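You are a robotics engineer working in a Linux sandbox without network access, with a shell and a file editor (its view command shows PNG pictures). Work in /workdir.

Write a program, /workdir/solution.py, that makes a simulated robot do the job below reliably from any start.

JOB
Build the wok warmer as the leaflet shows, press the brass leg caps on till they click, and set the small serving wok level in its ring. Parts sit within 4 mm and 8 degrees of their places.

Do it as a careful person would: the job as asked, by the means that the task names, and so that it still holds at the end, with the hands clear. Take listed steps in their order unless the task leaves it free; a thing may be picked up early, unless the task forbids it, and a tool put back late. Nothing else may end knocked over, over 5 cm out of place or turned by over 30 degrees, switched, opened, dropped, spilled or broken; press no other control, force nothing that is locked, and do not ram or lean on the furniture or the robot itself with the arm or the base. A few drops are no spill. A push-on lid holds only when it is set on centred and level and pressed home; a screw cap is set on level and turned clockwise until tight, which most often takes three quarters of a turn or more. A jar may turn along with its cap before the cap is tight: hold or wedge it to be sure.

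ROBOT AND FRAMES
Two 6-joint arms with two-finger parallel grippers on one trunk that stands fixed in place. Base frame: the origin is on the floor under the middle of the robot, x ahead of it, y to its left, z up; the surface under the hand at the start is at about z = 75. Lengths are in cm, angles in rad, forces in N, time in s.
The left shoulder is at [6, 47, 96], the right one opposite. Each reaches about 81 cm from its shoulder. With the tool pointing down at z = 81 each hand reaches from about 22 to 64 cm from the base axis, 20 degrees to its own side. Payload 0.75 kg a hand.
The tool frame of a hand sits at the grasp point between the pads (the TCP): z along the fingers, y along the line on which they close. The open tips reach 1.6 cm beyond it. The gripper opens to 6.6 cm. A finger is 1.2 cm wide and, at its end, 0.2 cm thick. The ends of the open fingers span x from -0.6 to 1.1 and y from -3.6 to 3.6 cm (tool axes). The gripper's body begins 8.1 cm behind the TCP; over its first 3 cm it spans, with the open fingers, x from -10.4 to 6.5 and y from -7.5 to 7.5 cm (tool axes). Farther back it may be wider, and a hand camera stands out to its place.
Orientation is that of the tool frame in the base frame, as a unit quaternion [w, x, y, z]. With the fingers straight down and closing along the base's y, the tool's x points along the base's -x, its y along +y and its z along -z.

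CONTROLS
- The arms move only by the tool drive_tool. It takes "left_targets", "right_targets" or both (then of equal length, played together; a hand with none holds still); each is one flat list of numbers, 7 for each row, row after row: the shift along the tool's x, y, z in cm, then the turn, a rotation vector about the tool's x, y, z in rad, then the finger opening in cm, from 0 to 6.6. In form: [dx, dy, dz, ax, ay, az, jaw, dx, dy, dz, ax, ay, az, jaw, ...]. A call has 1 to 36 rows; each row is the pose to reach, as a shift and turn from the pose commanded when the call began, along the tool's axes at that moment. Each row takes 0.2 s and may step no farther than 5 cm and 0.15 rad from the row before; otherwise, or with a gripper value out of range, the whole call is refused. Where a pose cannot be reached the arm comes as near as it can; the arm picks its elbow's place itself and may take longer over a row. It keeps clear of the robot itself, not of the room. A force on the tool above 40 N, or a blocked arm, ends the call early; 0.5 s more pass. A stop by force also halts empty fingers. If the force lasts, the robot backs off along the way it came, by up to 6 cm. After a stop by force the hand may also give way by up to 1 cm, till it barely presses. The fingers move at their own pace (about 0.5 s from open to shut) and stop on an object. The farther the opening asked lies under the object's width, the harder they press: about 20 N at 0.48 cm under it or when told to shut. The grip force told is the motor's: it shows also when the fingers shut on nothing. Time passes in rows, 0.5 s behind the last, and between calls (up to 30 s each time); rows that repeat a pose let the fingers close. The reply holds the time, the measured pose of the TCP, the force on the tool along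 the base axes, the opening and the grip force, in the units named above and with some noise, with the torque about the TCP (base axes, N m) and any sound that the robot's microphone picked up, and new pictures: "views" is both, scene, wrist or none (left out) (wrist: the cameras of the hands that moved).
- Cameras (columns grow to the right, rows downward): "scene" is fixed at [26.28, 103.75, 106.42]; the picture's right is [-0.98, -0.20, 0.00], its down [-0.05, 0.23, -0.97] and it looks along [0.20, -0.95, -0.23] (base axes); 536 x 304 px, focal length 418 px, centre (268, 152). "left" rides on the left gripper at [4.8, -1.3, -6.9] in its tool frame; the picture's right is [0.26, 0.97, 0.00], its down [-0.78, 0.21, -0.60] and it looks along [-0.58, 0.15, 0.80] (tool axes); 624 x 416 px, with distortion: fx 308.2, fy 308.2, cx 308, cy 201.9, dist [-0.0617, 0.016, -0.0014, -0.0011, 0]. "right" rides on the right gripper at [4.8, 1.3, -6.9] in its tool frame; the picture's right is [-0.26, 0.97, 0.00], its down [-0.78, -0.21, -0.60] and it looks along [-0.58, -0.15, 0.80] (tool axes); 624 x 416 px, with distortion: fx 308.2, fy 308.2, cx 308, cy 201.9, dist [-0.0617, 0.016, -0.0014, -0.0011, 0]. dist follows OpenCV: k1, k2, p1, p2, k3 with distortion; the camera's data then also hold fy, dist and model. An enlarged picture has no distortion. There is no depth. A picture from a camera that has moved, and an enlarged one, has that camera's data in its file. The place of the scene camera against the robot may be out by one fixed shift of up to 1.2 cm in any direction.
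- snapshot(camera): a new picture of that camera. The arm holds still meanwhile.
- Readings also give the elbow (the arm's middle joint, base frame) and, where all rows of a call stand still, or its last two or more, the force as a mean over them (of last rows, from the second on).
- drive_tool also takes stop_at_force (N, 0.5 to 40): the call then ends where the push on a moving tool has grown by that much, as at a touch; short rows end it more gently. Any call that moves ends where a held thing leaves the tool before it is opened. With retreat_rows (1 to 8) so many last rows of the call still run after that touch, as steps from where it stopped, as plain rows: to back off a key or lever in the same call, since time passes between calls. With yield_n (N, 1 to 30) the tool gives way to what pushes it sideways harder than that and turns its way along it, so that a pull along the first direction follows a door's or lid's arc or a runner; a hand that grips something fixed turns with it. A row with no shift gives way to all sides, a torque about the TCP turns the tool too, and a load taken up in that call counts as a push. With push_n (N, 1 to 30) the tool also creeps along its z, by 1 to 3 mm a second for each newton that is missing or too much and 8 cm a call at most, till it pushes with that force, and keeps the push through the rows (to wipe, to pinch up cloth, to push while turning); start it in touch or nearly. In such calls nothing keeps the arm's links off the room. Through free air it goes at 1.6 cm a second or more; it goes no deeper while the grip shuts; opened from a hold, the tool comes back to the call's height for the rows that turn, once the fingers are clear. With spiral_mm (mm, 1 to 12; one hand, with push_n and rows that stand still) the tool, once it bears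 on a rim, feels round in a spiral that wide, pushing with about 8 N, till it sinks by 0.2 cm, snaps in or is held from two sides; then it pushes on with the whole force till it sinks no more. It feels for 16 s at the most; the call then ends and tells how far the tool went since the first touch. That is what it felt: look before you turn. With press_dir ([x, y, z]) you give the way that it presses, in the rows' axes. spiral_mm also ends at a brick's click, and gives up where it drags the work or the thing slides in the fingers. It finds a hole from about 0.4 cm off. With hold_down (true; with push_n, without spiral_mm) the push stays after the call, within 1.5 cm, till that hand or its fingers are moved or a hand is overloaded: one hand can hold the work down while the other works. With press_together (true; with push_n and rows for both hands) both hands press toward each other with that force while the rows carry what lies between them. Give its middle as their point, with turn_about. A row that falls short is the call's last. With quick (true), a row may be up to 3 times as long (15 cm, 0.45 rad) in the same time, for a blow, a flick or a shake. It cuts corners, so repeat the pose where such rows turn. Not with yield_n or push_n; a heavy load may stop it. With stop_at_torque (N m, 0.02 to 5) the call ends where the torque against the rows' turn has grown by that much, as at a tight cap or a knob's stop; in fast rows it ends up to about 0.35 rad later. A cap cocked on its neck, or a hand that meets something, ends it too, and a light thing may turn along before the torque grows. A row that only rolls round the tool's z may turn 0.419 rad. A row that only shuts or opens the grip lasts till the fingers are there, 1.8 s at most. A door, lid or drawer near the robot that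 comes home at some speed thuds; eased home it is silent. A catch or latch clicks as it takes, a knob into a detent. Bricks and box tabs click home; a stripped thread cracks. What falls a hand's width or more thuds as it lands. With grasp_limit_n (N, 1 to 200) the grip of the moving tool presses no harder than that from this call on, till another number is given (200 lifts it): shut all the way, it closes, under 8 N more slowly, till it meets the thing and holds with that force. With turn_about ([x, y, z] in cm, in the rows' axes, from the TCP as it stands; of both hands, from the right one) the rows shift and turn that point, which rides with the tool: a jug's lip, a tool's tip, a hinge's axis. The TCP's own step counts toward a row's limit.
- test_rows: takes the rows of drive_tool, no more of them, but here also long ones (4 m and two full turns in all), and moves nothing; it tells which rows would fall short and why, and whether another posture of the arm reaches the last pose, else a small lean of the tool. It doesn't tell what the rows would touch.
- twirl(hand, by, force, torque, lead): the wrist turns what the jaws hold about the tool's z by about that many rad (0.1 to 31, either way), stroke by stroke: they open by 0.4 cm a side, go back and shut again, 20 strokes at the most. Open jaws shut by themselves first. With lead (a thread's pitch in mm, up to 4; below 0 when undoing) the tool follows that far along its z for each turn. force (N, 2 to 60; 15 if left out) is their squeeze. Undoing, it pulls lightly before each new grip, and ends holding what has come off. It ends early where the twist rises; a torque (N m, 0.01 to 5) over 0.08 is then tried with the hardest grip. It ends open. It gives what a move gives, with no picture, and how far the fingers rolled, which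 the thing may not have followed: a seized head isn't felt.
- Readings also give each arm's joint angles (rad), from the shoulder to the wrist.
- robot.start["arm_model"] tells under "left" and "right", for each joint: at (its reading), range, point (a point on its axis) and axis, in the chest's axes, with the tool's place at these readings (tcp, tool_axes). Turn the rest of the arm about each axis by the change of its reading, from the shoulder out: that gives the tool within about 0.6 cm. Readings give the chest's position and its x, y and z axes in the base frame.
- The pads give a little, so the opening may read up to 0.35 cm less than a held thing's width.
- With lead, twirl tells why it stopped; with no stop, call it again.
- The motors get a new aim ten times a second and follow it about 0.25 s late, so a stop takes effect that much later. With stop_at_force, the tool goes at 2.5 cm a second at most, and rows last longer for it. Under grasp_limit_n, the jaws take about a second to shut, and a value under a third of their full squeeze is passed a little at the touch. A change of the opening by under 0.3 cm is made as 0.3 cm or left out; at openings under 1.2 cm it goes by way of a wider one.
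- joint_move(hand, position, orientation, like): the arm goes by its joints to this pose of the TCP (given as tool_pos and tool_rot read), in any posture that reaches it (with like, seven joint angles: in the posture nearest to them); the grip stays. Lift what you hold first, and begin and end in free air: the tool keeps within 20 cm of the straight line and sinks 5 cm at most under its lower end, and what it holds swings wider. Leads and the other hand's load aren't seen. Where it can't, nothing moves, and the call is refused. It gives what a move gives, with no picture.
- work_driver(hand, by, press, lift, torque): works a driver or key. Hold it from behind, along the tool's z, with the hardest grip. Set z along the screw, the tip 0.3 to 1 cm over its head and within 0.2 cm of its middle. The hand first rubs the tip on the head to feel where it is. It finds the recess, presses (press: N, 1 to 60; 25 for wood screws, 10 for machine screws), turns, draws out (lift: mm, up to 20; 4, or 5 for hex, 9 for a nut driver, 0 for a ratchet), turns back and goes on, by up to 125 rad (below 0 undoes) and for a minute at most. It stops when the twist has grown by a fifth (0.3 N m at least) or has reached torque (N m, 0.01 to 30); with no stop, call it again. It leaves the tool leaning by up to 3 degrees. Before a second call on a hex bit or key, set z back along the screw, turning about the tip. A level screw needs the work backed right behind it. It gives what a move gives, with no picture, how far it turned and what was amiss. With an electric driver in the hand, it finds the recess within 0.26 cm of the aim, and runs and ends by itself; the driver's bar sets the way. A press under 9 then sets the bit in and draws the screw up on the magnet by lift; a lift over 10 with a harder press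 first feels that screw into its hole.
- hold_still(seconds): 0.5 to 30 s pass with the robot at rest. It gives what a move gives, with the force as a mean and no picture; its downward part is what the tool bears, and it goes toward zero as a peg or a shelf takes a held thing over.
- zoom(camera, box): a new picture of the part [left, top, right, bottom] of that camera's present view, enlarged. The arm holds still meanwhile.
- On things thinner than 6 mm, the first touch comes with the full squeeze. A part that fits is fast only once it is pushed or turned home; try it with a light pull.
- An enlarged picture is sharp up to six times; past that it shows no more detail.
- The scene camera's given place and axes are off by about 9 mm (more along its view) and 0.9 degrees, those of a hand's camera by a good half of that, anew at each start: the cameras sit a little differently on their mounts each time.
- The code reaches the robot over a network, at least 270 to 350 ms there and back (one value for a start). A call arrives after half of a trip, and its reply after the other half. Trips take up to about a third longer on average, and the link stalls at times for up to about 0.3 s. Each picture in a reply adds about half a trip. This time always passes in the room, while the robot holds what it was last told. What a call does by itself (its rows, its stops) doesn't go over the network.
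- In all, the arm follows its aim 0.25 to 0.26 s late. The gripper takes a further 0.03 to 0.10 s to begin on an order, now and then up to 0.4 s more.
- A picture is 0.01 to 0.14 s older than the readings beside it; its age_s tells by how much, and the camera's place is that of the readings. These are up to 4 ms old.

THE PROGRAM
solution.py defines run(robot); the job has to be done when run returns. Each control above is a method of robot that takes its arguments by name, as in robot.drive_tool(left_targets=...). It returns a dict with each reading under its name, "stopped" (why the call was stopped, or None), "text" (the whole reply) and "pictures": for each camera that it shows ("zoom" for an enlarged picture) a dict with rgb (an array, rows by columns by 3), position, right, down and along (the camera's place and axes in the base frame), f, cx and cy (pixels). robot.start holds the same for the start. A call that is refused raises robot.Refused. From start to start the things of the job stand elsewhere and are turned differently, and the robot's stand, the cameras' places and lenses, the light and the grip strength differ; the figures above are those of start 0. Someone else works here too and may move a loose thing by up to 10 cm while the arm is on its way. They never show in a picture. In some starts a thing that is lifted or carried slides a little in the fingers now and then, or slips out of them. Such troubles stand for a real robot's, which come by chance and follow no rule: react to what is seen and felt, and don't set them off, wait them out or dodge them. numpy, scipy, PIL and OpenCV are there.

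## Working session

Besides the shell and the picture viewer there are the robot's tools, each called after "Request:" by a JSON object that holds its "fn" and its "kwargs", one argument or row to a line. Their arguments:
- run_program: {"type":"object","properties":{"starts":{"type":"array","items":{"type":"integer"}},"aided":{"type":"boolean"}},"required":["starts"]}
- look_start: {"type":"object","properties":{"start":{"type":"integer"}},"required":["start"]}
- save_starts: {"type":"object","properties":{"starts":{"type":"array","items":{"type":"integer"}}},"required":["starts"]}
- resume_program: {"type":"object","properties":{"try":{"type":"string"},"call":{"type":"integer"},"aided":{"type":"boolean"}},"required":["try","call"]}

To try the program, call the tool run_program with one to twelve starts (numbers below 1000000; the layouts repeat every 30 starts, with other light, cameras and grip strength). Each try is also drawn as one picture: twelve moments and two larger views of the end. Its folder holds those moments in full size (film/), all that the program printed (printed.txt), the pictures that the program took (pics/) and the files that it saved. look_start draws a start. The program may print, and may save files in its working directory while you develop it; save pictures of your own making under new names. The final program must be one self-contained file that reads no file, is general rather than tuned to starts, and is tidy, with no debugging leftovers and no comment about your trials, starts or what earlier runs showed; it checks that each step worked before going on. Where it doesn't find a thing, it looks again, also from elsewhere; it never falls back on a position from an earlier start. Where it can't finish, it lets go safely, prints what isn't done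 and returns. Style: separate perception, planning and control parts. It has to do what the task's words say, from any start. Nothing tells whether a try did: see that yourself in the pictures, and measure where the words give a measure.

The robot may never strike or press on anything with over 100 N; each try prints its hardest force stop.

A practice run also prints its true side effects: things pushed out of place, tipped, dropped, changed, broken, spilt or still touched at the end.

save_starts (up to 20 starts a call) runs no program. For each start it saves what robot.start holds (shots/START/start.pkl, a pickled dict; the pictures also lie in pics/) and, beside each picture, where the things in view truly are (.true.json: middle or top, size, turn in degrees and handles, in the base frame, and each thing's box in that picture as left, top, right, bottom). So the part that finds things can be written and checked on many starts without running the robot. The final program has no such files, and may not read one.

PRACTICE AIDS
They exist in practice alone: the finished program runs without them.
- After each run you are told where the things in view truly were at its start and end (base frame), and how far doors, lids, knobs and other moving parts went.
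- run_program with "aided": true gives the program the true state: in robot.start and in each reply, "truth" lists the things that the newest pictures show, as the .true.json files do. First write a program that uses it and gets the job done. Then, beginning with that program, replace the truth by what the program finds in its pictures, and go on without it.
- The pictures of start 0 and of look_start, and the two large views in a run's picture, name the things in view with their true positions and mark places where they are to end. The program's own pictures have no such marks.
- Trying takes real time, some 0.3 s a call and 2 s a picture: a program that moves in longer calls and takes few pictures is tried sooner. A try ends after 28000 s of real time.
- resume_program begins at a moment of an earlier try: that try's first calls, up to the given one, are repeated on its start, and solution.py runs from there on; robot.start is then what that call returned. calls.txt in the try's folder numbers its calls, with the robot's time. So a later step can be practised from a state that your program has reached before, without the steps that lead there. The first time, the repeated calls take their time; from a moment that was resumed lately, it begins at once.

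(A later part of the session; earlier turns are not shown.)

```bash
cd /workdir; cat src/60_control.py src/70_world.py
```

```text
# ----------------------------------------------------------------------------
# Control: moving soft, rubbing joints to where they are wanted
# ----------------------------------------------------------------------------

class Trouble(Exception):
    """A step did not go as planned and has to be looked at afresh."""


class Arm:
    """One arm. `aim` is what the motors are told; friction leaves each joint a `BAND` behind it."""

    BAND = np.array([3.0, 13.0, 7.5, 3.0, 3.5, 3.0]) * 1e-3
    STIFFNESS = np.array([43.0, 265.0, 227.0, 10.4, 37.0, 10.4]) * 100  # N cm per rad

    def __init__(self, rig, side):
        self.rig, self.side = rig, side
        self.chain = Kinematics(side, rig.robot.start)
        self.first_picture = rig.robot.start["pictures"][side]
        self.read(rig.robot.start)
        self.aim, self.way = self.q.copy(), np.zeros(6)
        self.jaw = Hand.WIDEST

    def read(self, reply):
        self.q = self.chain.joints_of_reply(reply)
        self.opening = reply[self.side + "_width"]
        self.force = np.array(reply.get(self.side + "_mean force", reply[self.side + "_wrist_force"]))

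    @property
    def pose(self):
        return self.chain.tool(self.q)

    def rows_needed(self, a, b):
        step = difference(self.chain.forward(b), self.chain.forward(a))
        return max(np.linalg.norm(step[:3]) / 4.2, np.linalg.norm(step[3:]) / 0.115, np.abs(b - a).max() / 0.16)

    def send(self, aims, rests=1, **options):
        """Plays joint aims as rows of drive_tool; tells why it ended early, or None."""
        rows, last = [], self.aim
        for aim in aims:
            count = max(int(np.ceil(self.rows_needed(last, aim))), 1)
            rows += [last + (aim - last) * (k + 1) / count for k in range(count)]
            last = aim
        rows += [last] * rests
        while rows:
            origin, targets = inverse(self.chain.forward(self.aim)), []
            for aim in rows[:36]:
                step = origin @ self.chain.forward(aim)
                if np.linalg.norm(rotation_vector(step)) > 2.0:
                    break
                targets.append([*step[:3, 3], *rotation_vector(step), self.jaw])
            reply = self.rig.call("drive_tool", **{self.side + "_targets": np.ravel(targets).tolist()}, **options)
            self.aim, rows = rows[len(targets) - 1], rows[len(targets):]
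            if reply["stopped"] or "out of reach" in reply["text"]:
                self.aim, self.way = self.q.copy(), np.zeros(6)
                return reply["stopped"] or "out of reach"
        return None

    def follow(self, path, pace=1.0, rests=1, free=True, **options):
        """Takes the joints through `path`, leading each by its friction.

        `pace` is the share of the top speed, for all or for each point. After a `free` move, what is left
        between aim and joint is taken as the motors' own error, and the next move starts from it.
        """
        start, last, aim, aims = self.q, self.q, self.aim, []
        for q, speed in zip(path, np.broadcast_to(pace, len(path))):
            moving = np.abs(q - last) > 0.0008
            self.way = np.where(moving, np.sign(q - last), self.way)
            count = max(int(np.ceil(self.rows_needed(last, q) / speed)), 1)
            aims += [np.where(moving, last + (q - last) * (k + 1) / count + self.way * self.BAND, aim) for k in range(count)]
            last, aim = np.where(moving, q, last), aims[-1]
        stopped = self.send(aims, rests, **options)
        if free and not stopped:
            slid = (np.abs(self.q - start) > 0.002) & (last != start)
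            self.aim = np.where(slid, self.q + self.way * self.BAND, np.clip(self.aim, self.q - self.BAND, self.q + self.BAND))
        return stopped

    def move(self, path, pace=1.0, rests=1, **options):
        """Follows a path through free air."""
        stopped = self.follow(path, pace, rests, **options)
        miss = np.linalg.norm(self.pose[:3, 3] - self.chain.tool(path[-1])[:3, 3])
        if stopped or miss > 2.0:
            raise Trouble(f"the {self.side} arm did not arrive ({stopped or 'held back'})")

    def joints_near(self, T, point, lever):
        """Joints that bring a point of the hand to its place at pose T, turning no big joint back by a hair.

        A wrong turn of the hand counts as much as the shift that it makes at the end of `lever`.
        """
        here = apply(self.pose, point)
        weights = np.repeat([1, lever], 3) / 0.02
        error = weights * np.r_[apply(T, point) - here, difference(T, self.pose)[3:]]
        J = weights[:, None] * self.chain.jacobian(self.q + self.chain.offsets, here)
        usable = np.ones(6, bool)
        for _ in range(3):
            step = np.linalg.lstsq(np.vstack([J * usable, np.eye(6) / 0.1]), np.r_[error, np.zeros(6)], rcond=None)[0]
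            usable[:3] &= ~((step * self.way < 0) & (np.abs(step) < (0.003, 0.012, 0.012, 0, 0, 0)))[:3]
        return self.q + step * usable

    def creep(self, T, point, lever=3.3, free=True):
        """A short and exact move, too slow to set the arm swinging."""
        q = self.joints_near(T, point, lever)
        self.follow([q], pace=min(0.12, self.rows_needed(self.q, q) / 3.5 + 1e-6), rests=0, free=free)

    def settle(self, T, point, lever=3.3):
        """Creeps until a point of the hand is at its place."""
        for _ in range(3):
            self.creep(T, point, lever)
            if np.linalg.norm(apply(self.pose, point) - apply(T, point)) < 0.09:
                break

    def slide(self, T, pace=0.3):
        """A straight move."""
        poses = straight(self.pose, T)
        if self.chain.slack(poses).min() < -0.05:
            raise Trouble(f"the {self.side} arm can't reach so far")
        self.move(self.chain.joints(poses), pace, rests=0)

    def strain(self, force):
        """How far the aims have to lie beyond the joints for the hand to push with this force."""
        return force @ self.chain.jacobian(self.q, self.chain.forward(self.q)[:3, 3])[:3] / self.STIFFNESS

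    def push(self, T, force, rows=3):
        """Holds the hand to the pose T while it pushes with a force."""
        aim = self.chain.joints(T) + self.strain(force)
        self.way = np.sign(aim - self.q)
        return self.send(np.linspace(self.aim, aim + self.way * self.BAND, rows + 1)[1:])

    def relax(self):
        self.send(np.linspace(self.aim, self.q, 3)[1:])
        self.way = np.zeros(6)

    def grip(self, opening):
        self.jaw = float(np.clip(opening, 0, Hand.WIDEST))
        self.send([self.aim])


class Rig:
    """The robot: both arms and their cameras."""

    def __init__(self, robot):
        self.robot = robot
        self.left, self.right = Arm(self, "left"), Arm(self, "right")
        self.arms = (self.left, self.right)
        self.reply, self.clicks = robot.start, 0

    def other(self, arm):
        return self.right if arm is self.left else self.left

    def call(self, name, **arguments):
        self.reply = getattr(self.robot, name)(**arguments)
        self.clicks += any(sound in str(self.reply.get("heard")) for sound in ("snap", "click"))
        if "left_tool_pos" in self.reply:
            for arm in self.arms:
                arm.read(self.reply)
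        return self.reply

    def view(self, arm, picture, margin):
        other = self.other(arm)
        return View(picture, arm.chain.camera(arm.q), moved(arm.pose, Hand.fingers(arm.opening)),
                    moved(other.pose, Hand.solids(other.opening)), margin)

    def look(self, arm, margin=0.08):
        arm.send([], rests=1, views="wrist")
        return self.view(arm, self.reply["pictures"][arm.side], margin)

    def enlarge(self, arm, points, border):
        """A picture of just that part of the arm's view in which these points lie, with a border (cm) round them."""
        whole = self.view(arm, arm.first_picture, 0.0)
        pixels = np.clip(whole.project(points), 0, whole.size)
        half = np.ptp(pixels, axis=0) / 2 + whole.focal * border / np.linalg.norm(points.mean(0) - whole.eye)
        half = np.clip((half / whole.size).max(), 1 / 12, 1 / 2) * whole.size
        centre = np.clip((pixels.min(0) + pixels.max(0)) / 2, half, whole.size - half)
        picture = self.call("zoom", camera=arm.side, box=np.r_[centre - half, centre + half].astype(int).tolist())["pictures"]["zoom"]
        view = self.view(arm, picture, 0.08)
        swing = inverse(arm.chain.forward(arm.q) @ arm.chain.given_mount) @ given_camera_pose(picture)
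        view.camera = view.camera @ pose(rotation=swing[:3, :3])
        return view
# ----------------------------------------------------------------------------
# Planning: what is where, and paths that keep clear of it
# ----------------------------------------------------------------------------

@dataclass(eq=False)
class Thing:
    shape: Shape
    pose: np.ndarray
    mounted: bool = False
    studied: bool = False  # whether a close look has shown which way up it lies
    lost: bool = False  # whether it has turned out not to be at its pose

    @property
    def centre(self):
        return apply(self.pose, self.shape.middle)

    @property
    def cloud(self):
        return apply(self.pose, self.shape.cloud)

    @property
    def solids(self):
        return moved(self.pose, self.shape.solids)


@dataclass
class Place:
    """Where a part may be set down, in the frame of the base if that is given. It first meets its counterpart `mouth` above that."""

    local: np.ndarray
    mouth: float = 0.0
    base: Thing = None

    @property
    def pose(self):
        return self.base.pose @ self.local if self.base else self.local


@dataclass
class Hold:
    """A thing in a hand."""

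    arm: Arm
    thing: Thing
    in_hand: np.ndarray  # the thing's pose in the tool's frame
    origin: Place
    deliveries: int = 0  # how often the hand has set out with it

    def follow(self):
        self.thing.pose = self.arm.pose @ self.in_hand


class World:
    """The things found so far. Until the table has been surveyed, all below `unknown_top` counts as taken."""

    def __init__(self):
        self.things, self.boards = [], []
        self.base = self.hold = None
        self.clutter = np.zeros((0, 3))
        self.unknown_top = TABLE + 12.0
        self.front, self.back, self.right, self.left = 22.0, 74.0, -65.0, 65.0

    def all_of(self, shape):
        return [thing for thing in self.things if thing.shape is shape]

    def loose(self, shape):
        return [thing for thing in self.all_of(shape) if not thing.mounted]

    def is_loaded(self, arm):
        return self.hold is not None and self.hold.arm is arm

    def forget_parts(self):
        self.things, self.boards, self.unknown_top = [self.base], [], TABLE + 12.0

    def contains(self, points):
        return ((points[:, :2] > (self.front - 1, self.right)) & (points[:, :2] < (self.back, self.left))).all(1)

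    def place_base(self, T):
        """Moves the base, and all that is mounted on it."""
        if self.base is None:
            self.base = Thing(BASE, T, mounted=True)
            self.things.append(self.base)
        back, self.base.lost = np.linalg.inv(self.base.pose), False
        for thing in self.things:
            if thing.mounted:
                thing.pose = T @ back @ thing.pose

    def assembly(self):
        if self.base is None:
            return BASE
        return Assembly([(inverse(self.base.pose) @ thing.pose, thing.shape) for thing in self.things if thing.mounted], (BASE, LEG, RING))

    def fit_base(self, view, guess, twists):
        loose = [solid for thing in self.things if not thing.mounted for solid in thing.solids]
        return fit_shape(self.assembly(), [view], guess, twists, loose)

    def floor(self, points, margin=0.0):
        heights = np.full(points.shape[:-1], TABLE)
        for board in self.boards:
            local = apply(inverse(board.pose), points)
            heights[(np.abs(local[..., :2]) < board.shape.half + margin).all(-1)] = TABLE + Board.THICKNESS
        if self.base:
            on_base = np.linalg.norm(points[..., :2] - self.base.pose[:2, 3], axis=-1) < Base.RADIUS + margin
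            heights[on_base] = TABLE + Base.FLOOR
        return heights

    def solids(self, *left_out):
        return [solid for thing in self.things + self.boards if thing not in left_out for solid in thing.solids]

    def obstacles(self, *left_out):
        return Obstacles(self, [self.clutter] + [thing.cloud for thing in self.things + self.boards if thing not in left_out])


class Obstacles:
    """Distances from a hand, or from what it holds, to the things of the world as they lie now."""

    FAR = 2.5

    def __init__(self, world, clouds):
        self.world = world
        self.points = np.vstack([np.zeros((1, 3))] + clouds)
        self.tree = cKDTree(self.points)
        self.top = self.points[:, 2].max()

    def over_floor(self, points):
        """From sets of points (..., n, 3) to the floor, to what leans at the back and to the robot's trunk."""
        floor = np.maximum(self.world.floor(points, 0.1), self.world.unknown_top)
        back = self.world.back + 0.25 * (points[..., 2] - TABLE) - points[..., 0]
        return np.minimum(np.minimum(points[..., 2] - floor, back), points[..., 0] - 14.0).min(-1)

    def gap(self, T, solids):
        """From solids that ride with the pose T to the nearest thing."""
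        gap = self.FAR
        for place, hull in moved(T, solids):
            corners = apply(place, hull.corners)
            low, high = corners.min(0) - gap, corners.max(0) + gap
            if low[2] < self.top:
                near = self.points[((self.points > low) & (self.points < high)).all(1)]
                gap = hull.distance(apply(inverse(place), near)).min(initial=gap)
        return gap

    def hand(self, T, opening):
        return min(self.over_floor(apply(T, Hand.corners(opening))), self.gap(T, Hand.solids(opening)))

    def load(self, points):
        near = points[points[:, 2] < self.top + self.FAR]
        gap = self.tree.query(near, distance_upper_bound=self.FAR)[0].min(initial=self.FAR)
        return min(self.over_floor(points), gap)


HAND_BALLS = np.array([(0, 0, -0.5, 4.2), (0, 4, -5, 3.6), (0, -4, -5, 3.6), (0, 5.5, -8.6, 3.2), (0, -5.5, -8.6, 3.2),
                       (4.6, 0, -8.2, 3.0), (-7, 0, -11.5, 4.6), (0, 0, -11, 4.0), (0, 0, -16, 4.5)])


def arm_balls(chain, q):
    """Balls (x, y, z, radius) that wrap an arm."""
    links = chain.links(q)
    shoulder, elbow, wrist = (links[k][:3, 3] for k in (1, 2, 3))
    return np.vstack([np.c_[apply(links[5] @ shift(z=chain.HAND), HAND_BALLS[:, :3]), HAND_BALLS[:, 3]],
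                      np.c_[np.linspace(shoulder, elbow, 5), np.full(5, 6.5)],
                      np.c_[np.linspace(elbow, wrist, 6)[1:], np.full(5, 5.0)]])


def balls_gap(a, b):
    return (np.linalg.norm(a[:, None, :3] - b[:, :3], axis=-1) - a[:, None, 3] - b[:, 3]).min()


def view_pose(chain, target, distance, facing, pitch, pixel=(310, 115)):
    """The pose of a hand whose camera has the target at this distance and pixel."""
    T = tool_pose((0, 0, 0), facing, pitch)
    ray = unit([pixel[0] - 308, pixel[1] - 202, 308])
    return pose(target - apply(T @ chain.mount, ray * distance)) @ T


class Router:
    """Paths for one arm, with its load if it has one, past the things and the other arm."""

    MARGIN = 1.2

    def __init__(self, world, arm):
        other, hold = arm.rig.other(arm), world.hold
        self.arm, self.chain, self.other, self.load = arm, arm.chain, arm_balls(other.chain, other.q), None
        if hold:
            hold.follow()
        if world.is_loaded(arm):
            self.obstacles, self.load = world.obstacles(hold.thing), apply(hold.in_hand, thinned(hold.thing.shape.cloud, 400))
        else:
            self.obstacles = world.obstacles()

    def clearance(self, q):
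        T = self.chain.tool(q)
        gap = min(self.obstacles.hand(T, max(self.arm.opening, self.arm.jaw)), balls_gap(arm_balls(self.chain, q), self.other) - 1.5)
        return gap if self.load is None else min(gap, self.obstacles.load(apply(T, self.load)))

    def allows(self, T):
        return self.chain.slack(T) > 0.02 and self.clearance(self.chain.joints(T)) > self.MARGIN

    def doorway(self, T, way, least):
        """The nearest pose, at least so far from T along `way`, at which the hand is in the clear."""
        poses = np.array([pose(distance * way) @ T for distance in least + np.arange(9) * 1.5])
        poses = poses[:max(np.logical_and.accumulate(self.chain.slack(poses) > 0.02).sum(), 1)]
        gaps = [min(self.clearance(q), self.MARGIN) for q in self.chain.joints(poses)]
        return poses[np.argmax(gaps)]

    def is_clear(self, a, b):
        """Whether the joints can go from a to b; close to the ends it may be as tight as they are."""
        count = int(3 * self.arm.rows_needed(a, b)) + 2
        steps = np.linspace(a, b, count + 1)
        ends = [(self.chain.tool(q)[:3, 3], self.clearance(q) - 0.15) for q in (a, b)]
        for k in sorted(range(1, count), key=lambda k: -(k & -k)):
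            position = self.chain.tool(steps[k])[:3, 3]
            needed = min(self.MARGIN, *(gap + 0.1 * np.linalg.norm(position - end) for end, gap in ends))
            if self.clearance(steps[k]) < needed:
                return False
        return True

    def above(self, q, height):
        """Joints of a pose higher by `height`, drawn toward the shoulder as far as that needs."""
        T = self.chain.tool(q)
        inward = unit((self.chain.shoulder - T[:3, 3]) * (1, 1, 0))
        for drawn in (0, 2, 4, 7, 11):
            higher = pose(height * UP + drawn * inward) @ T
            if self.chain.slack(higher) > 0.02:
                return self.chain.joints(higher)
        return q

    def route(self, goal):
        """Joint waypoints to the pose `goal`, or None."""
        a, b = self.arm.q, self.chain.joints(goal)
        for rise, fall in ((0, 0), (4, 0), (0, 4), (4, 4), (9, 4), (4, 9), (9, 9), (15, 9), (9, 15), (16, 16)):
            stops = [a] + [self.above(q, h) for q, h in ((a, rise), (b, fall)) if h] + [b]
            if all(self.is_clear(p, q) for p, q in zip(stops, stops[1:])):
                return stops[1:]
        home = self.chain.joints(rest_pose(self.chain))
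        for rise, fall in ((0, 0), (6, 6), (14, 14)):
            stops = [a, self.above(a, rise), home, self.above(b, fall), b]
            if all(self.is_clear(p, q) for p, q in zip(stops, stops[1:])):
                return stops[1:]
        return None


def rest_pose(chain):
    return tool_pose((34, -chain.sign * 36, 103), chain.sign * 0.4, 0.2)
```

```bash
cd /workdir; cat src/72_grips.py src/74_planner.py
```

```text
# ----------------------------------------------------------------------------
# Planning: ways to hold each part, and the choice among them
# ----------------------------------------------------------------------------

def pinch(pitch, bite):
    """A hand in the x-z plane whose pads meet at the origin, `bite` behind the tips."""
    return turn_y(np.pi - pitch) @ shift(-Hand.TIP_X, 0, bite - Hand.TIP_Z)


class Grips:
    """Tool poses in a part's frame with their costs; each may be turned by any of the part's symmetries."""

    ROUGH = 5.0

    def __init__(self, width, opening, symmetries, choices):
        self.width, self.opening, self.symmetries = width, opening, symmetries
        self.release = min(width + 1.2, opening)
        self.poses, self.costs = (np.array(a) for a in zip(*choices))


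def grips_across(shape, heights, bites, room, others=()):
    """Across a turned part; earlier heights and bites are the better ones."""
    pitches = np.radians(np.r_[0:60:10, 60:180:15])
    return Grips(2 * shape.radius, min(2 * shape.radius + room, Hand.WIDEST), turns_about_z(24),
                 [(shift(z=height) @ pinch(pitch, bite), 0.3 * i + 0.5 * j + 0.6 * min(pitch ** 2, 2))
                  for i, height in enumerate(heights) for j, bite in enumerate(bites) for pitch in np.r_[pitches, -pitches[1:]]]
                 + list(others))


def any_way(shape):
    """Rough grips, only good for shifting a small part that lies on its side."""
    return [(pose(shape.middle) @ turn_y(np.pi / 2) @ turn_z(a) @ pinch(pitch, bite), Grips.ROUGH + 2 - bite + abs(np.sin(2 * a)))
            for a in np.arange(16) * np.pi / 8 for pitch in (0, 0.3, 0.6, 0.8) for bite in (0.45, 0.25)]


GRIPS = {
    HOLDER: grips_across(HOLDER, (1.7, 2.0, 1.3), (0.6,), 1.0),
    CELL: grips_across(CELL, (3.1, 3.3, 2.6, 1.7), (0.5,), 1.4),
    COLLAR: grips_across(COLLAR, (0.75, 0.9, 0.45), (0.5,), 1.0),
    LEG: grips_across(LEG, (6.6, 7.1, 6.0), (0.9, 0.3), 1.8),
    CAP: grips_across(CAP, (0.75, 0.9, 0.6), (0.5, 0.25), 1.5, any_way(CAP)),
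    PLATE: Grips(2 * Plate.HALF_THICK, 2.0, turns_about_z(2),
                 [(shift(x, 0, 4.7) @ pinch(pitch, 0.9), 0.6 * abs(x) + 0.6 * pitch ** 2)
                  for x in (0, -1.2, 1.2, -2.4, 2.4) for pitch in np.radians(np.arange(-70, 71, 10))]),
    RING: Grips(3.66, 5.2, turns_about_z(4),
                [(turn_z(a) @ shift(7.07, 0, 0.3) @ turn_z(side * np.pi / 2) @ pinch(pitch, 0.9), 3 * a ** 2 + 2 * pitch ** 2)
                 for a in (0, -0.2, 0.2, -0.4, 0.4) for side in (-1, 1) for pitch in np.radians(np.arange(-45, 46, 15))]),
    WOK: Grips(0.3, 3.0, turns_about_z(2),
               [(turn_z(a) @ shift(7.7, 0, 5.0) @ turn_y(0.48) @ turn_z(side * np.pi / 2) @ pinch(pitch, 0.9), 4 * pitch ** 2)
                for a in np.radians(np.arange(40, 141, 10)) for side in (-1, 1) for pitch in (0, -0.3, 0.3, -0.6, 0.6)]),
}
PRESSES = Grips(0.0, 0.0, turns_about_z(24),
                [(shift(z=CAP.height) @ turn_y(np.pi - pitch) @ shift(-Hand.TIP_X - 0.45 * np.sign(pitch), 0, -Hand.TIP_Z), 8 * pitch)
                 for pitch in np.radians(np.arange(0, 41, 10))])
SOCKET_GRIPS = Grips(2 * Base.SOCKET[1], 3.1, turns_about_z(1),
                     [(shift(x, y, Base.FLOOR + height) @ turn_z(azimuth((-x, -y)) + a) @ shift(-outward) @ pinch(pitch, 0.5),
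                       5 * (height - 0.8) + 5 * outward + 0.3 * a ** 2)
                      for x, y in Base.SOCKETS for height in (0.8, 1.0, 1.2) for outward in (0, 0.2, 0.35)
                      for a in np.linspace(-0.8, 0.8, 9) for pitch in np.radians(np.arange(0, 51, 10))])


class Options:
    """What each grip costs an arm on a part at pose T. Clearances are worked out only when they matter."""

    BACK, LIFT, LEAST_GAP = 4.0, 3.0, 0.12

    def __init__(self, arm, grips, T, obstacles, opening):
        self.arm, self.obstacles, self.opening = arm, obstacles, opening
        self.tools = T @ grips.symmetries[None] @ grips.poses[:, None]
        slack = np.min([arm.chain.slack(tools) for tools in
                        (self.tools, self.tools @ shift(z=-self.BACK), raised(self.tools, self.LIFT))], 0)
        q = arm.chain.joints(self.tools)
        self.costs = np.where(slack > 0.03, q[..., 3] ** 2 + 0.15 * q[..., 5] ** 2 + 0.15 / np.maximum(slack, 0.03), np.inf)
        within = np.isfinite(self.costs)
        self.costs[within] += np.where(obstacles.over_floor(apply(self.tools[within], Hand.corners(opening))) > self.LEAST_GAP, 0, np.inf)
        self.checked = np.zeros(self.costs.shape, bool)

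    def best_tool(self, grip):
        return self.tools[grip, self.costs[grip].argmin()]

    def settled(self, grip):
        """Whether the cost of this grip is final; if not, it gets nearer to that."""
        key = grip, self.costs[grip].argmin()
        if self.checked[key]:
            return True
        gap, T = np.inf, self.tools[key]
        for passed in [T @ shift(z=-back) for back in (0, 1.5, self.BACK, 7)] + [raised(T, 1.5), raised(T, 4)]:
            if gap > self.LEAST_GAP:
                gap = min(gap, self.obstacles.hand(passed, self.opening))
        self.costs[key] += 0.25 / gap if gap > self.LEAST_GAP else np.inf
        self.checked[key] = True
        return False


def best_grip(costs, *ends):
    """The cheapest grip that serves at all the ends, and its cost; None if there is none."""
    while True:
        totals = costs + sum(end.costs.min(1) for end in ends)
        grip = totals.argmin()
        if not np.isfinite(totals[grip]):
            return None, np.inf
        if all([end.settled(grip) for end in ends]):
            return grip, totals[grip]
# ----------------------------------------------------------------------------
# Planning: how a part gets to its place, and the base within reach
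# ----------------------------------------------------------------------------

RING_LEVEL = Base.FLOOR + 7.8

# The leaflet's steps in their order: for each kind of part, how deep it goes in and its poses on the base.
DESIGN = {
    HOLDER: (0.6, [shift(z=Base.FLOOR)]),
    CELL: (2.3, [shift(z=Base.FLOOR + 0.3)]),
    COLLAR: (0.9, [shift(z=Base.FLOOR + 0.3 + CELL.height - 0.9)]),
    PLATE: (1.06, [raised(T, Base.FLOOR) for T in Base.SLOTS]),
    LEG: (1.2, [shift(x, y, Base.FLOOR) for x, y in Base.SOCKETS]),
    RING: (1.6, [shift(z=RING_LEVEL)]),
    CAP: (1.0, [shift(x, y, RING_LEVEL + RING.height) for x, y in Base.SOCKETS]),
    WOK: (1.4, [shift(z=RING_LEVEL + RING.height - 1.42)]),
}


@dataclass
class Transfer:
    """One arm takes a part at tool pose `start` and lets go of it at tool pose `end`."""

    arm: Arm
    thing: Thing
    start: np.ndarray
    end: np.ndarray
    place: Place
    cost: float


@dataclass
class Drag:
    """One arm grips a socket at tool pose `start` and draws the base along `way`."""

    arm: Arm
    start: np.ndarray
    way: np.ndarray
    length: float


class Planner:
    def __init__(self, rig, world):
        self.rig, self.world = rig, world
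        self.random = np.random.default_rng(0)

    def shuffled(self, grips, setbacks):
        return grips.costs + 0.5 * setbacks * self.random.random(len(grips.costs))

    def places(self, shape):
        """Where the parts of this shape belong; those farthest from the parts board come first."""
        mouth, poses = DESIGN[shape]
        places = [Place(T, mouth, self.world.base) for T in poses]
        return sorted(places, key=lambda place: -level_distance(place.pose[:3, 3], self.rig.right.chain.shoulder))

    def is_vacant(self, place, shape):
        return all(level_distance(place.pose[:3, 3], thing.pose[:3, 3]) > 1.5 for thing in self.world.all_of(shape) if thing.mounted)

    def free_spots(self, thing):
        """Clear, flat spots: one handy for each arm, and one for both."""
        span = [board.pose[1, 3] for board in self.world.boards]
        spots = grid(np.arange(self.world.front + 5, self.world.back - 10, 1.5), np.arange(min(span) - 10, max(span), 1.5), (0,))
        spots[:, 2] = self.world.floor(spots)
        room = thing.shape.size + 1.5
        flat = np.ptp(self.world.floor(spots[:, None] + circle(room, 12)[0]), axis=1) == 0
        clear = self.world.obstacles(thing).tree.query(spots + 0.5 * UP)[0] > room + 1
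        spots = spots[flat & clear]
        strains = [np.abs(level_distance(spots, arm.chain.shoulder) - 44) for arm in self.rig.arms]
        return [spots[strain.argmin()] for strain in (*strains, np.maximum(*strains)) if len(spots)]

    def stopovers(self, thing):
        """Places where the part may be set down to be taken afresh."""
        places = [place for place in (self.places(thing.shape) if thing.shape in (LEG, PLATE) else [])
                  if all(level_distance(place.pose[:3, 3], other.pose[:3, 3]) > 1.5 for other in self.world.all_of(thing.shape))]
        restings = {LEG: LEG.lying(), PLATE: [], RING: turns_about_z(16)[:4], WOK: turns_about_z(12)[:6],
                    COLLAR: COLLAR.standing()}.get(thing.shape, thing.shape.standing() + thing.shape.lying())
        return places + [Place(pose(spot) @ resting) for spot in self.free_spots(thing) for resting in restings]

    def transfer(self, thing, goal, setbacks=0):
        """The next move of a part toward its goal: straight there, or by way of a stopover.

        After setbacks the grips are shuffled, so that one that has failed isn't tried over and over.
        """
        grips = GRIPS[thing.shape]
        costs = self.shuffled(grips, setbacks)
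        obstacles = self.world.obstacles(thing)
        starts = [Options(arm, grips, aligned(thing), obstacles, grips.opening) for arm in self.rig.arms]
        ends = [Options(arm, grips, goal.pose, obstacles, grips.release) for arm in self.rig.arms]

        def cheapest(firsts, seconds, place):
            found, usable = [], (grips.costs < Grips.ROUGH) | (tilt_of(place.pose) > 1)
            for first, second in zip(firsts, seconds):
                grip, cost = best_grip(np.where(usable, costs, np.inf), first, second)
                if grip is not None:
                    found.append(Transfer(first.arm, thing, first.best_tool(grip), second.best_tool(grip), place, cost))
            return min(found, key=lambda move: move.cost, default=None)

        direct = cheapest(starts, ends, goal)
        if direct:
            return direct
        detours = []
        for place in self.stopovers(thing):
            between = [Options(arm, grips, place.pose, obstacles, grips.opening) for arm in self.rig.arms]
            first = cheapest(starts, between, place)
            if first:
                second = cheapest(between, ends, goal)
                first.cost += 20 + (second.cost if second else 100 * (1 + tilt_of(place.pose)))
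                if second or tilt_of(place.pose) < tilt_of(thing.pose) - 0.5:
                    detours.append(first)
        return min(detours, key=lambda move: move.cost, default=None)

    def outlet(self, hold, goals):
        """A move of the held part, just as it sits in the hand: to one of the goals, else back, else to any free spot."""
        thing, grips = hold.thing, GRIPS[hold.thing.shape]
        held = Grips(grips.width, grips.opening, grips.symmetries, [(inverse(hold.in_hand), 0.0)])
        as_it_is = [Place(pose(spot + height * UP) @ thing.shape.resting(turned @ thing.pose)) for height in (0, 0.7, 1.5, 3)
                    for spot in self.free_spots(thing) for turned in turns_about_z(8)]
        obstacles = self.world.obstacles(thing)
        for place in goals + ([hold.origin] + self.stopovers(thing)) * (hold.deliveries < 4) + as_it_is:
            ends = Options(hold.arm, held, place.pose, obstacles, grips.release)
            if best_grip(held.costs, ends)[0] is not None:
                return Transfer(hold.arm, thing, hold.arm.pose, ends.best_tool(0), place, 0.0)
        raise Trouble(f"there is no place to put the {thing.shape.name} down")

    def press(self, cap, setbacks=0):
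        """The arm that is to press the cap with its shut fingertips, and its tool pose at the touch."""
        found = []
        for arm in self.rig.arms:
            options = Options(arm, PRESSES, cap.pose, self.world.obstacles(cap), 0.0)
            grip, cost = best_grip(self.shuffled(PRESSES, 4 * setbacks), options)
            if grip is not None:
                found.append((cost, arm, options.best_tool(grip)))
        if not found:
            raise Trouble("no hand can reach a cap to press it")
        return min(found, key=lambda choice: choice[0])[1:]

    def awkwardness(self, centres):
        """How badly a base at these centres lies for the arms."""
        left, right = (level_distance(centres, arm.chain.shoulder) for arm in self.rig.arms)
        return np.maximum(right - 53, 0) + 0.5 * np.maximum(left - 55, 0)

    def draws(self, centre, room):
        """(arm, way, ends) of the straight draws of the base from here. An arm is strong only toward its shoulder."""
        for arm in self.rig.arms:
            for angle in azimuth(arm.chain.shoulder - centre) + np.linspace(-0.36, 0.36, 7):
                lengths = np.arange(1, 15)
                ends = centre + lengths[:, None] * heading(angle)
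                clear = np.logical_and.accumulate(room(ends) > np.minimum(0.9, room(centre[None]) - 0.1) + 0.05 * lengths)
                if clear[1]:
                    yield arm, heading(angle), ends[clear][1:]

    def drag(self, setbacks=0):
        """The next draw that brings the base nearer to the arms, or None if none is worth while."""
        base = self.world.base
        centre, points = base.pose[:3, 3], self.world.obstacles(base).points
        tree = cKDTree(points[level_distance(points, centre) > Base.RADIUS - 0.5, :2])

        def room(centres):
            return np.minimum(tree.query(centres[:, :2])[0], centres[:, 0] - self.world.front + 1) - Base.RADIUS

        choices = []
        for arm, way, ends in self.draws(centre, room):
            for end in ends:
                later = [self.awkwardness(second).min() + 1.5 for _, _, second in self.draws(end, room)]
                cost = min([self.awkwardness(end), *later]) + 0.1 * self.awkwardness(end)
                choices.append((cost, arm, way, level_distance(end, centre)))
        options = {arm: Options(arm, SOCKET_GRIPS, base.pose, self.world.obstacles(), SOCKET_GRIPS.opening) for arm in self.rig.arms}
        tools = base.pose @ SOCKET_GRIPS.poses
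        for cost, arm, way, length in sorted(choices, key=lambda choice: choice[0]):
            if cost > 1.1 * self.awkwardness(centre) - 2.2:
                break
            leading = unit((tools[:, :3, 3] - centre) * (1, 1, 0)) @ way
            usable = (leading > 0.4) & (arm.chain.slack(pose(length * way) @ tools) > 0.05)
            grip, _ = best_grip(self.shuffled(SOCKET_GRIPS, setbacks) + np.where(usable, 6 * (1 - leading), np.inf), options[arm])
            if grip is not None:
                return Drag(arm, tools[grip], way, length)
        return None


def like(goal, T, shape):
    """Of the poses in which the shape looks as it does at `goal`, the one nearest to T."""
    symmetries = GRIPS[shape].symmetries
    if len(symmetries) >= 24:
        return frame(goal[:3, 3], goal[:3, 2], T[:3, 0])
    return max(goal @ symmetries, key=lambda same: same[:3, 0] @ T[:3, 0])


def aligned(thing):
    """The thing's pose; a round part is turned so that its x axis points up the slope."""
    if len(GRIPS[thing.shape].symmetries) < 24 or tilt_of(thing.pose) < 0.05:
        return thing.pose
    return frame(thing.pose[:3, 3], thing.pose[:3, 2], UP)
```

```bash
cd /workdir; cat src/75_scout.py src/76_inspector.py
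```

```text
# ----------------------------------------------------------------------------
# Looking round: where to put the cameras, and what they tell of the world
# ----------------------------------------------------------------------------

class Scout:
    """Moves the hand cameras about and keeps the world up to date."""

    def __init__(self, rig, world):
        self.rig, self.world = rig, world
        self.calibration = Calibration(arm.chain for arm in rig.arms)
        self.relief = np.full(4, 0.2)

    def go(self, arm, poses):
        """Takes the hand to the first of these poses that it can get to."""
        if not self.world.is_loaded(arm):
            arm.jaw = Hand.WIDEST
        router = Router(self.world, arm)
        for T in islice(filter(router.allows, poses), 12):
            path = router.route(T)
            if path:
                return arm.move(path)
        raise Trouble(f"the {arm.side} arm finds no way")

    def park(self, arm):
        if np.linalg.norm(difference(arm.pose, rest_pose(arm.chain))) > 3:
            self.go(arm, [rest_pose(arm.chain)])

    def stances(self, arm, target, distance, facing=None, pitch=0.1):
        """Poses from which the arm's camera sees the target, the nearest to the wish first."""
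        radial = azimuth(target - arm.chain.shoulder)
        facing = radial if facing is None else facing
        changes = grid((0, 4, 9, 15), np.linspace(-1.5, 1.5, 11), np.linspace(-0.8, 0.8, 9))
        order = np.argsort(((changes / (6, 0.6, 0.3)) ** 2).sum(1))
        return (view_pose(arm.chain, target, distance + d, facing + f, pitch + p) for d, f, p in changes[order])

    def look_at(self, arm, target, distance, **wish):
        self.go(arm, self.stances(arm, np.asarray(target, float), distance, **wish))
        return self.rig.look(arm)

    def sight_base(self, arm, view):
        """Finds the base in a fresh view and learns from it about the arm."""
        world, fits = self.world, []
        believed = world.base.pose if world.base else np.eye(4)
        if self.calibration.sightings:
            doubt = self.calibration.doubt(arm.chain, arm.q)
            if np.linalg.norm(doubt[:3]) < 1.5:
                fits.append(world.fit_base(view, believed, doubt))
        if not fits or fits[0].support < 0.55:
            fits += find_base(view, world.assembly(), yaw_of(believed))
        fits = [fit for fit in fits if fit.support > 0.42 and fit.seen > 0.55]
        if not fits:
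            return False
        fit = best_of(fits)
        self.calibration.add(arm.chain, arm.q, fit)
        world.place_base(quarter_near(self.calibration.base_pose(), believed))
        if not any(plate.mounted for plate in world.all_of(PLATE)):
            self.find_open_side(relief(view, quarter_near(fit.pose, world.base.pose), world.solids(world.base)))
        return True

    def find_open_side(self, seen):
        """Turns the base so that its open side is the one that has looked most even."""
        self.relief = np.where(np.isnan(seen), self.relief, 0.6 * self.relief + 0.4 * seen)
        quarters = self.relief.argmin() - Base.OPEN
        self.relief = np.roll(self.relief, -quarters)
        self.world.place_base(self.world.base.pose @ turn_z(quarters * np.pi / 2))

    def seek_base(self, arm):
        """Looks where the base was seen last, then all over the middle of the table."""
        places = [self.world.base.pose[:2, 3]] if self.world.base else []
        for x, y in places + [(48, 8), (40, -2), (40, 20), (56, 0), (56, 18), (46, -14), (46, 30)]:
            self.go(arm, self.stances(arm, np.array([x, y, TABLE]), 33))
            if self.sight_base(arm, self.rig.look(arm, margin=0.5)):
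                return
        raise Trouble("the base is nowhere to be seen")

    def calibrate(self, arm, count):
        """Looks at the base from the stances of which least is known."""
        self.seek_base(arm)
        choices = grid((21, 26, 33), np.linspace(-1.8, 1.8, 9), np.linspace(-0.5, 0.55, 6), (230, 390))
        for _ in range(count):
            target = self.world.base.centre
            radial = azimuth(target - arm.chain.shoulder)
            poses = np.array([view_pose(arm.chain, target, d, radial + f, p, (u, 115)) for d, f, p, u in choices])
            joints = arm.chain.joints(poses)
            doubts = [np.linalg.norm(self.calibration.doubt(arm.chain, q)[:3]) if slack > 0.1 else np.inf
                      for q, slack in zip(joints, arm.chain.slack(poses))]
            self.go(arm, poses[np.argsort(np.abs(np.array(doubts) - 1.0))])
            choices = choices[~(np.abs(joints - arm.q).max(1) < 0.35)]
            if not self.sight_base(arm, self.rig.look(arm, margin=0.3)):
                self.seek_base(arm)

    def refine(self, thing, views, twists, count=4):
        """Fits a thing, near where it is believed to be, to the views that show it best."""
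        points, solids = thinned(thing.cloud, 40), self.world.solids(thing)
        merits = [view.shows(points).mean() ** 2 / np.linalg.norm(view.eye - thing.centre) for view in views]
        best = [views[k] for k in np.argsort(merits)[::-1][:count] if merits[k] > 0.3 * max(merits)]
        return fit_shape(thing.shape, best or views[:1], thing.pose, twists, solids)

    def search(self, shape, views, centre, reach, restings, count=1):
        """Up to `count` things of this shape, not known yet, that the views show within `reach` of the centre."""
        cell = 0.28 + shape.size / 45
        places = grid(*[np.arange(-r, r, cell) + c for c, r in zip(centre, np.broadcast_to(reach, 2))], (TABLE,))
        places = places[self.world.contains(places)]
        if not isinstance(shape, Board):
            places[:, 2] = self.world.floor(places)
            for other in self.world.things:
                if isinstance(other.shape, Turned):
                    places = places[level_distance(places, other.centre) > 0.8 * other.shape.radius + 0.3]
        scores = np.array([sweep(shape, resting, views, places, cell) for resting in restings])
        found = []
        for k in peaks(places, scores.max(0) - 0.11, 1.5 * shape.size, count + 2):
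            tilt = 0.003 if isinstance(shape, Board) else min(0.12, 0.4 / shape.size)
            likely = np.argsort(-scores[:, k])[:10 if shape in (RING, WOK) else 3]
            fit = best_of([self.refine(Thing(shape, pose(places[k]) @ restings[i]), views,
                                       freedom((0.4, 0.4, 0.25), (tilt, tilt, 0.1))) for i in likely])
            if fit.support > 0.3:
                found.append((fit.support * scores[:, k].max(), Thing(shape, fit.pose)))
        return [thing for _, thing in sorted(found, key=lambda pair: -pair[0])[:count]]

    def look_round(self, arm, centre, offsets, facing):
        return [self.look_at(arm, (*(centre[:2] + offset), TABLE + 1), 28, facing=facing + 0.02 * offset[1])
                for offset in np.array(offsets, float)]

    def find_board(self, arm, shape, side):
        """Looks over the board that lies to this side of the base; gives the views."""
        front, back = self.world.front, self.world.back
        centre, views = np.array([(front + back) / 2, self.world.base.pose[1, 3] + 28 * side]), []
        reach = (back - front) / 2 - shape.half[0] + 3, 16
        for offsets in ([(-15, -8), (-15, 8), (4, 8), (4, -8)], [(-6, 0), (12, 0), (-6, 16 * side), (-6, -16 * side)]):
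            views += self.look_round(arm, centre, offsets, -0.15 * side)
            found = self.search(shape, views, centre, reach, shape.standing())
            if found:
                T = found[0].pose
                self.world.boards.append(Thing(shape, levelled(T)))
                return views
        raise Trouble(f"the {shape.name} is nowhere to be seen")

    def take_stock(self, views, board, wanted):
        """Adds the things on and round a board that are still missing; tells whether all are there now."""
        for shape, count in wanted.items():
            for rack in {PLATE: PLATE_RACKS, LEG: LEG_RACKS}.get(shape, []):
                thing = Thing(shape, board.pose @ rack)
                if all(level_distance(other.centre, thing.centre) > 2 for other in self.world.all_of(shape)):
                    if self.refine(thing, views, freedom(0.15, 0.015)).support > 0.25:
                        self.world.things.append(thing)
            for restings in (shape.standing(), shape.restings()):
                missing = count - len(self.world.all_of(shape))
                if missing > 0:
                    self.world.things += self.search(shape, views, board.pose[:2, 3], board.shape.half + 11, restings, missing)
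        return all(len(self.world.all_of(shape)) >= count for shape, count in wanted.items())

    def find_clutter(self, views):
        """Strongly coloured stuff on the bare table, such as cloth, which the fingers are to keep out of."""
        cells = grid(np.arange(self.world.front, self.world.back, 0.5), np.arange(-70, 60, 0.5), (TABLE + 0.5,))
        cells = cells[self.world.floor(cells, 1.5) == TABLE]
        cells = cells[self.world.obstacles().tree.query(cells)[0] > 1.2]
        coloured, shown = np.zeros((2, len(cells)))
        for view in views:
            pixels = view.project(cells)[None]
            colours = sample(view.colours(1.6), pixels)[0]
            shown += view.is_free(pixels)[0]
            coloured += view.is_free(pixels)[0] & (colours @ GREEN > 0.25)
        cells = cells[(coloured > 1) & (coloured == shown)]
        self.world.clutter = np.vstack([cells, cells + UP])

    def survey(self):
        """Finds the boards and all parts but the caps; gives the views of the parts board."""
        (left, right), world = self.rig.arms, self.world
        views = self.find_board(right, PARTS_BOARD, -1)
        board = world.boards[0]
        centre, (length, width) = board.pose[:3, 3], board.shape.half
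        world.front, world.back, world.right = centre[0] - length - 4, centre[0] + length + 4, centre[1] - width - 14
        for offsets, facing in (([(13, -9), (14, 5), (-3, -17), (-5, 15)], 0.2), ([(-18, 0), (0, 0), (17, -13), (15, 13)], 0.6),
                                ([(-16, -18), (-16, 18), (5, 22), (5, -22), (19, 0)], -0.3)):
            views += self.look_round(right, centre, offsets, facing)
            if self.take_stock(views, board, {CELL: 1, COLLAR: 1, HOLDER: 1, PLATE: 3, LEG: 4}):
                break
        self.find_clutter(views)
        self.park(right)
        wok_views = self.find_board(left, WOK_BOARD, 1)
        board = world.boards[1]
        world.left = board.pose[1, 3] + board.shape.half[1] + 8
        for offsets in ([(-10, 0), (10, 0)], [(-10, -15), (10, -15), (0, 15)]):
            wok_views += self.look_round(left, board.pose[:3, 3], offsets, -0.1)
            if self.take_stock(wok_views, board, {RING: 1, WOK: 1}):
                break
        world.unknown_top = TABLE
        return views
# ----------------------------------------------------------------------------
# Looking closely: at a part before it is taken, and at its place while it goes in
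# ----------------------------------------------------------------------------

class Lost(Trouble):
    """A thing is not where it was believed to be."""

    def __init__(self, thing):
        super().__init__(f"the {thing.shape.name} is not where it was")
        thing.lost = True


class Inspector:
    """Measures single things from close by."""

    ORIENTATIONS = [turn_z(2 * np.pi * k / count) @ turn_x(tilt) for tilt, count in
                    ((0, 1), (0.5, 6), (1.05, 9), (np.pi / 2, 12), (2.1, 9), (2.6, 6), (np.pi, 1)) for k in range(count)]
    ASTRAY = freedom(0.3, (0.008, 0.008, 0.015))  # how far the base may seem off in a calibrated view
    UNMODELLED = freedom(0.02, 0.002)

    def __init__(self, rig, world, scout):
        self.rig, self.world, self.scout = rig, world, scout

    def nearest_arm(self, point):
        return min(self.rig.arms, key=lambda arm: level_distance(point, arm.chain.shoulder))

    def close_view(self, arm, thing):
        return self.rig.enlarge(arm, thing.cloud, 1.2) if thing.shape.size < 2 else self.rig.look(arm)

    def inspect(self, arm, thing):
        """Sharpens the pose of a thing from where the hand waits to take it."""
        view = self.close_view(arm, thing)
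        tilt = 0.08 if 0.1 < tilt_of(thing.pose) < 3.0 else 0.012
        twists = freedom((0.3, 0.3, 0.2), (tilt, tilt, 0.05), pivot=thing.centre, origin=thing.pose[:3, 3])
        fit = fit_shape(thing.shape, [view], thing.pose, twists, self.world.solids(thing))
        if fit.support < 0.42:
            raise Lost(thing)
        thing.pose = fit.pose
        return fit

    def study(self, thing):
        """Finds out exactly how a thing lies; tells whether it is there at all."""
        shape, arm, solids = thing.shape, self.nearest_arm(thing.centre), self.world.solids(thing)
        stances = self.scout.stances(arm, thing.centre, 16 + 1.5 * shape.size)
        self.scout.park(self.rig.other(arm))
        self.scout.go(arm, (T for T in stances if not hidden(solids, (T @ arm.chain.mount)[:3, 3], thing.cloud[::7]).mean() > 0.1))
        view = self.close_view(arm, thing)
        guesses = [pose(thing.centre) @ R @ pose(-shape.middle) for R in self.ORIENTATIONS] if shape is CAP else [thing.pose]
        tilt = 0.15 / shape.size ** 0.5
        fit = best_of([fit_shape(shape, [view], T, freedom(0.25, tilt, pivot=thing.centre, origin=T[:3, 3]), solids)
                       for T in guesses])
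        thing.pose, thing.studied = fit.pose, True
        return fit.support > (0.6 if shape is CAP else 0.42)

    def confirm(self, shape, views, near, reach, count):
        """Adds what the views suggest and a close look bears out, until the world has `count` things of this shape."""
        missing = count - len(self.world.all_of(shape))
        for thing in self.scout.search(shape, views, near[:2], reach, shape.restings(), missing + 2):
            if len(self.world.all_of(shape)) < count:
                self.world.things.append(thing)
                if not self.study(thing):
                    self.world.things.remove(thing)
        return len(self.world.all_of(shape)) >= count

    def find(self, shape, near, count):
        """Looks in ever wider circles round a point until the world has `count` things of this shape."""
        world, views = self.world, []
        for reach, offsets in ((14, [(-7, -6), (-7, 6), (6, -6), (6, 6)]), (32, grid((-16, 0, 16), (-20, 0, 20))),
                               (70, grid((-12, 10), (-56, -38, 38, 56)))):
            spots = np.clip(near[:2] + np.array(offsets), (world.front + 4, world.right + 6), (world.back - 6, world.left - 6))
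            for spot in sorted(np.unique(spots, axis=0), key=lambda spot: spot[1]):
                arm = self.nearest_arm(spot)
                self.scout.park(self.rig.other(arm))
                views.append(self.scout.look_at(arm, (*spot, TABLE + 1), 28))
            if self.confirm(shape, views, near, reach, count):
                return
        raise Trouble(f"a {shape.name} is nowhere to be seen")

    def watch(self, arm, thing, goal, end, anew):
        """Sets the arm's camera to see the thing go to its goal, while the other hand works at tool pose `end`.

        With `anew` it looks from another side than it does now.
        """
        worker, shape = self.rig.other(arm), thing.shape
        points = apply(raised(goal, 1.0), thinned(shape.cloud, 30))
        target = 0.6 * points.mean(0) + 0.4 * self.world.base.centre
        radial = azimuth(target - arm.chain.shoulder)
        poses = np.array([view_pose(arm.chain, target, distance + shape.size / 2, radial + facing, pitch) for distance, facing, pitch
                          in grid((23, 28, 34), np.linspace(-1.5, 1.5, 13), (0, 0.3, 0.55, 0.8))])
        busy = np.vstack([arm_balls(worker.chain, q) for q in worker.chain.joints(np.array(
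            [worker.pose, end, raised(end, 3), end @ shift(z=-Options.BACK)]))])
        solids = moved(raised(end, 1.0), Hand.solids(worker.opening)) + self.world.solids(thing)
        own_ray, last_ray = (unit((T @ chain.mount)[:3, 3] - target) for T, chain in ((end, worker.chain), (arm.pose, arm.chain)))
        choices = []
        for T in poses[arm.chain.slack(poses) > 0.1]:
            q, eye = arm.chain.joints(T), (T @ arm.chain.mount)[:3, 3]
            if balls_gap(arm_balls(arm.chain, q), busy) > 3.0:
                ray = unit(eye - target)
                alike = 1.2 * (ray @ own_ray) ** 2 + 3 * anew * (ray @ last_ray) ** 2
                choices.append((3 * hidden(solids, eye, points).mean() + alike + ray[2] ** 2 + (abs(ray @ end[:3, 1]) - 0.6) ** 2
                                + np.linalg.norm(eye - target) / 25 + 0.1 * np.abs(q - arm.q).max(), T))
        self.scout.go(arm, [T for _, T in sorted(choices, key=lambda choice: choice[0])])

    def overview(self, arm, thing):
        """A picture that the base, all on it and the thing just fill."""
        return self.rig.enlarge(arm, np.vstack([other.cloud for other in self.world.things if other.mounted or other is thing]), 0.8)

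    def anchor(self, views):
        """Sets the cameras of these views right by the base in them."""
        world = self.world
        fits = [world.fit_base(view, world.base.pose, self.ASTRAY) for view in views]
        best = best_of(fits)
        if best.support < 0.4 or best.count < 60:
            raise Lost(world.base)
        slip = difference(best.pose, world.base.pose)
        if np.linalg.norm(slip[:2]) > 0.5 or abs(slip[5]) > 0.025:
            world.place_base(levelled(best.pose))
        for view, fit in zip(views, fits):
            information = np.linalg.inv(self.ASTRAY @ self.ASTRAY.T)
            if fit.support > 0.4:
                view.correct(world.base.pose @ inverse(fit.pose))
                information += fit.information
            spread = np.linalg.inv(information) + self.UNMODELLED ** 2
            view.play = transfer(world.base.pose[:3, 3], view.eye) @ np.linalg.cholesky(spread)

    def gauge(self, thing, views, twists):
        """Measures a thing near its believed pose, and farther afield only if it doesn't show well there."""
        best = None
        for scale in (1, 3, 8):
            fit = fit_shape(thing.shape, views, thing.pose, scale * twists, self.world.solids(thing))
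            if best is None or fit.support > best.support + 0.04:
                best = fit
            if best.support > 0.66:
                break
        thing.pose = best.pose
        return best
```

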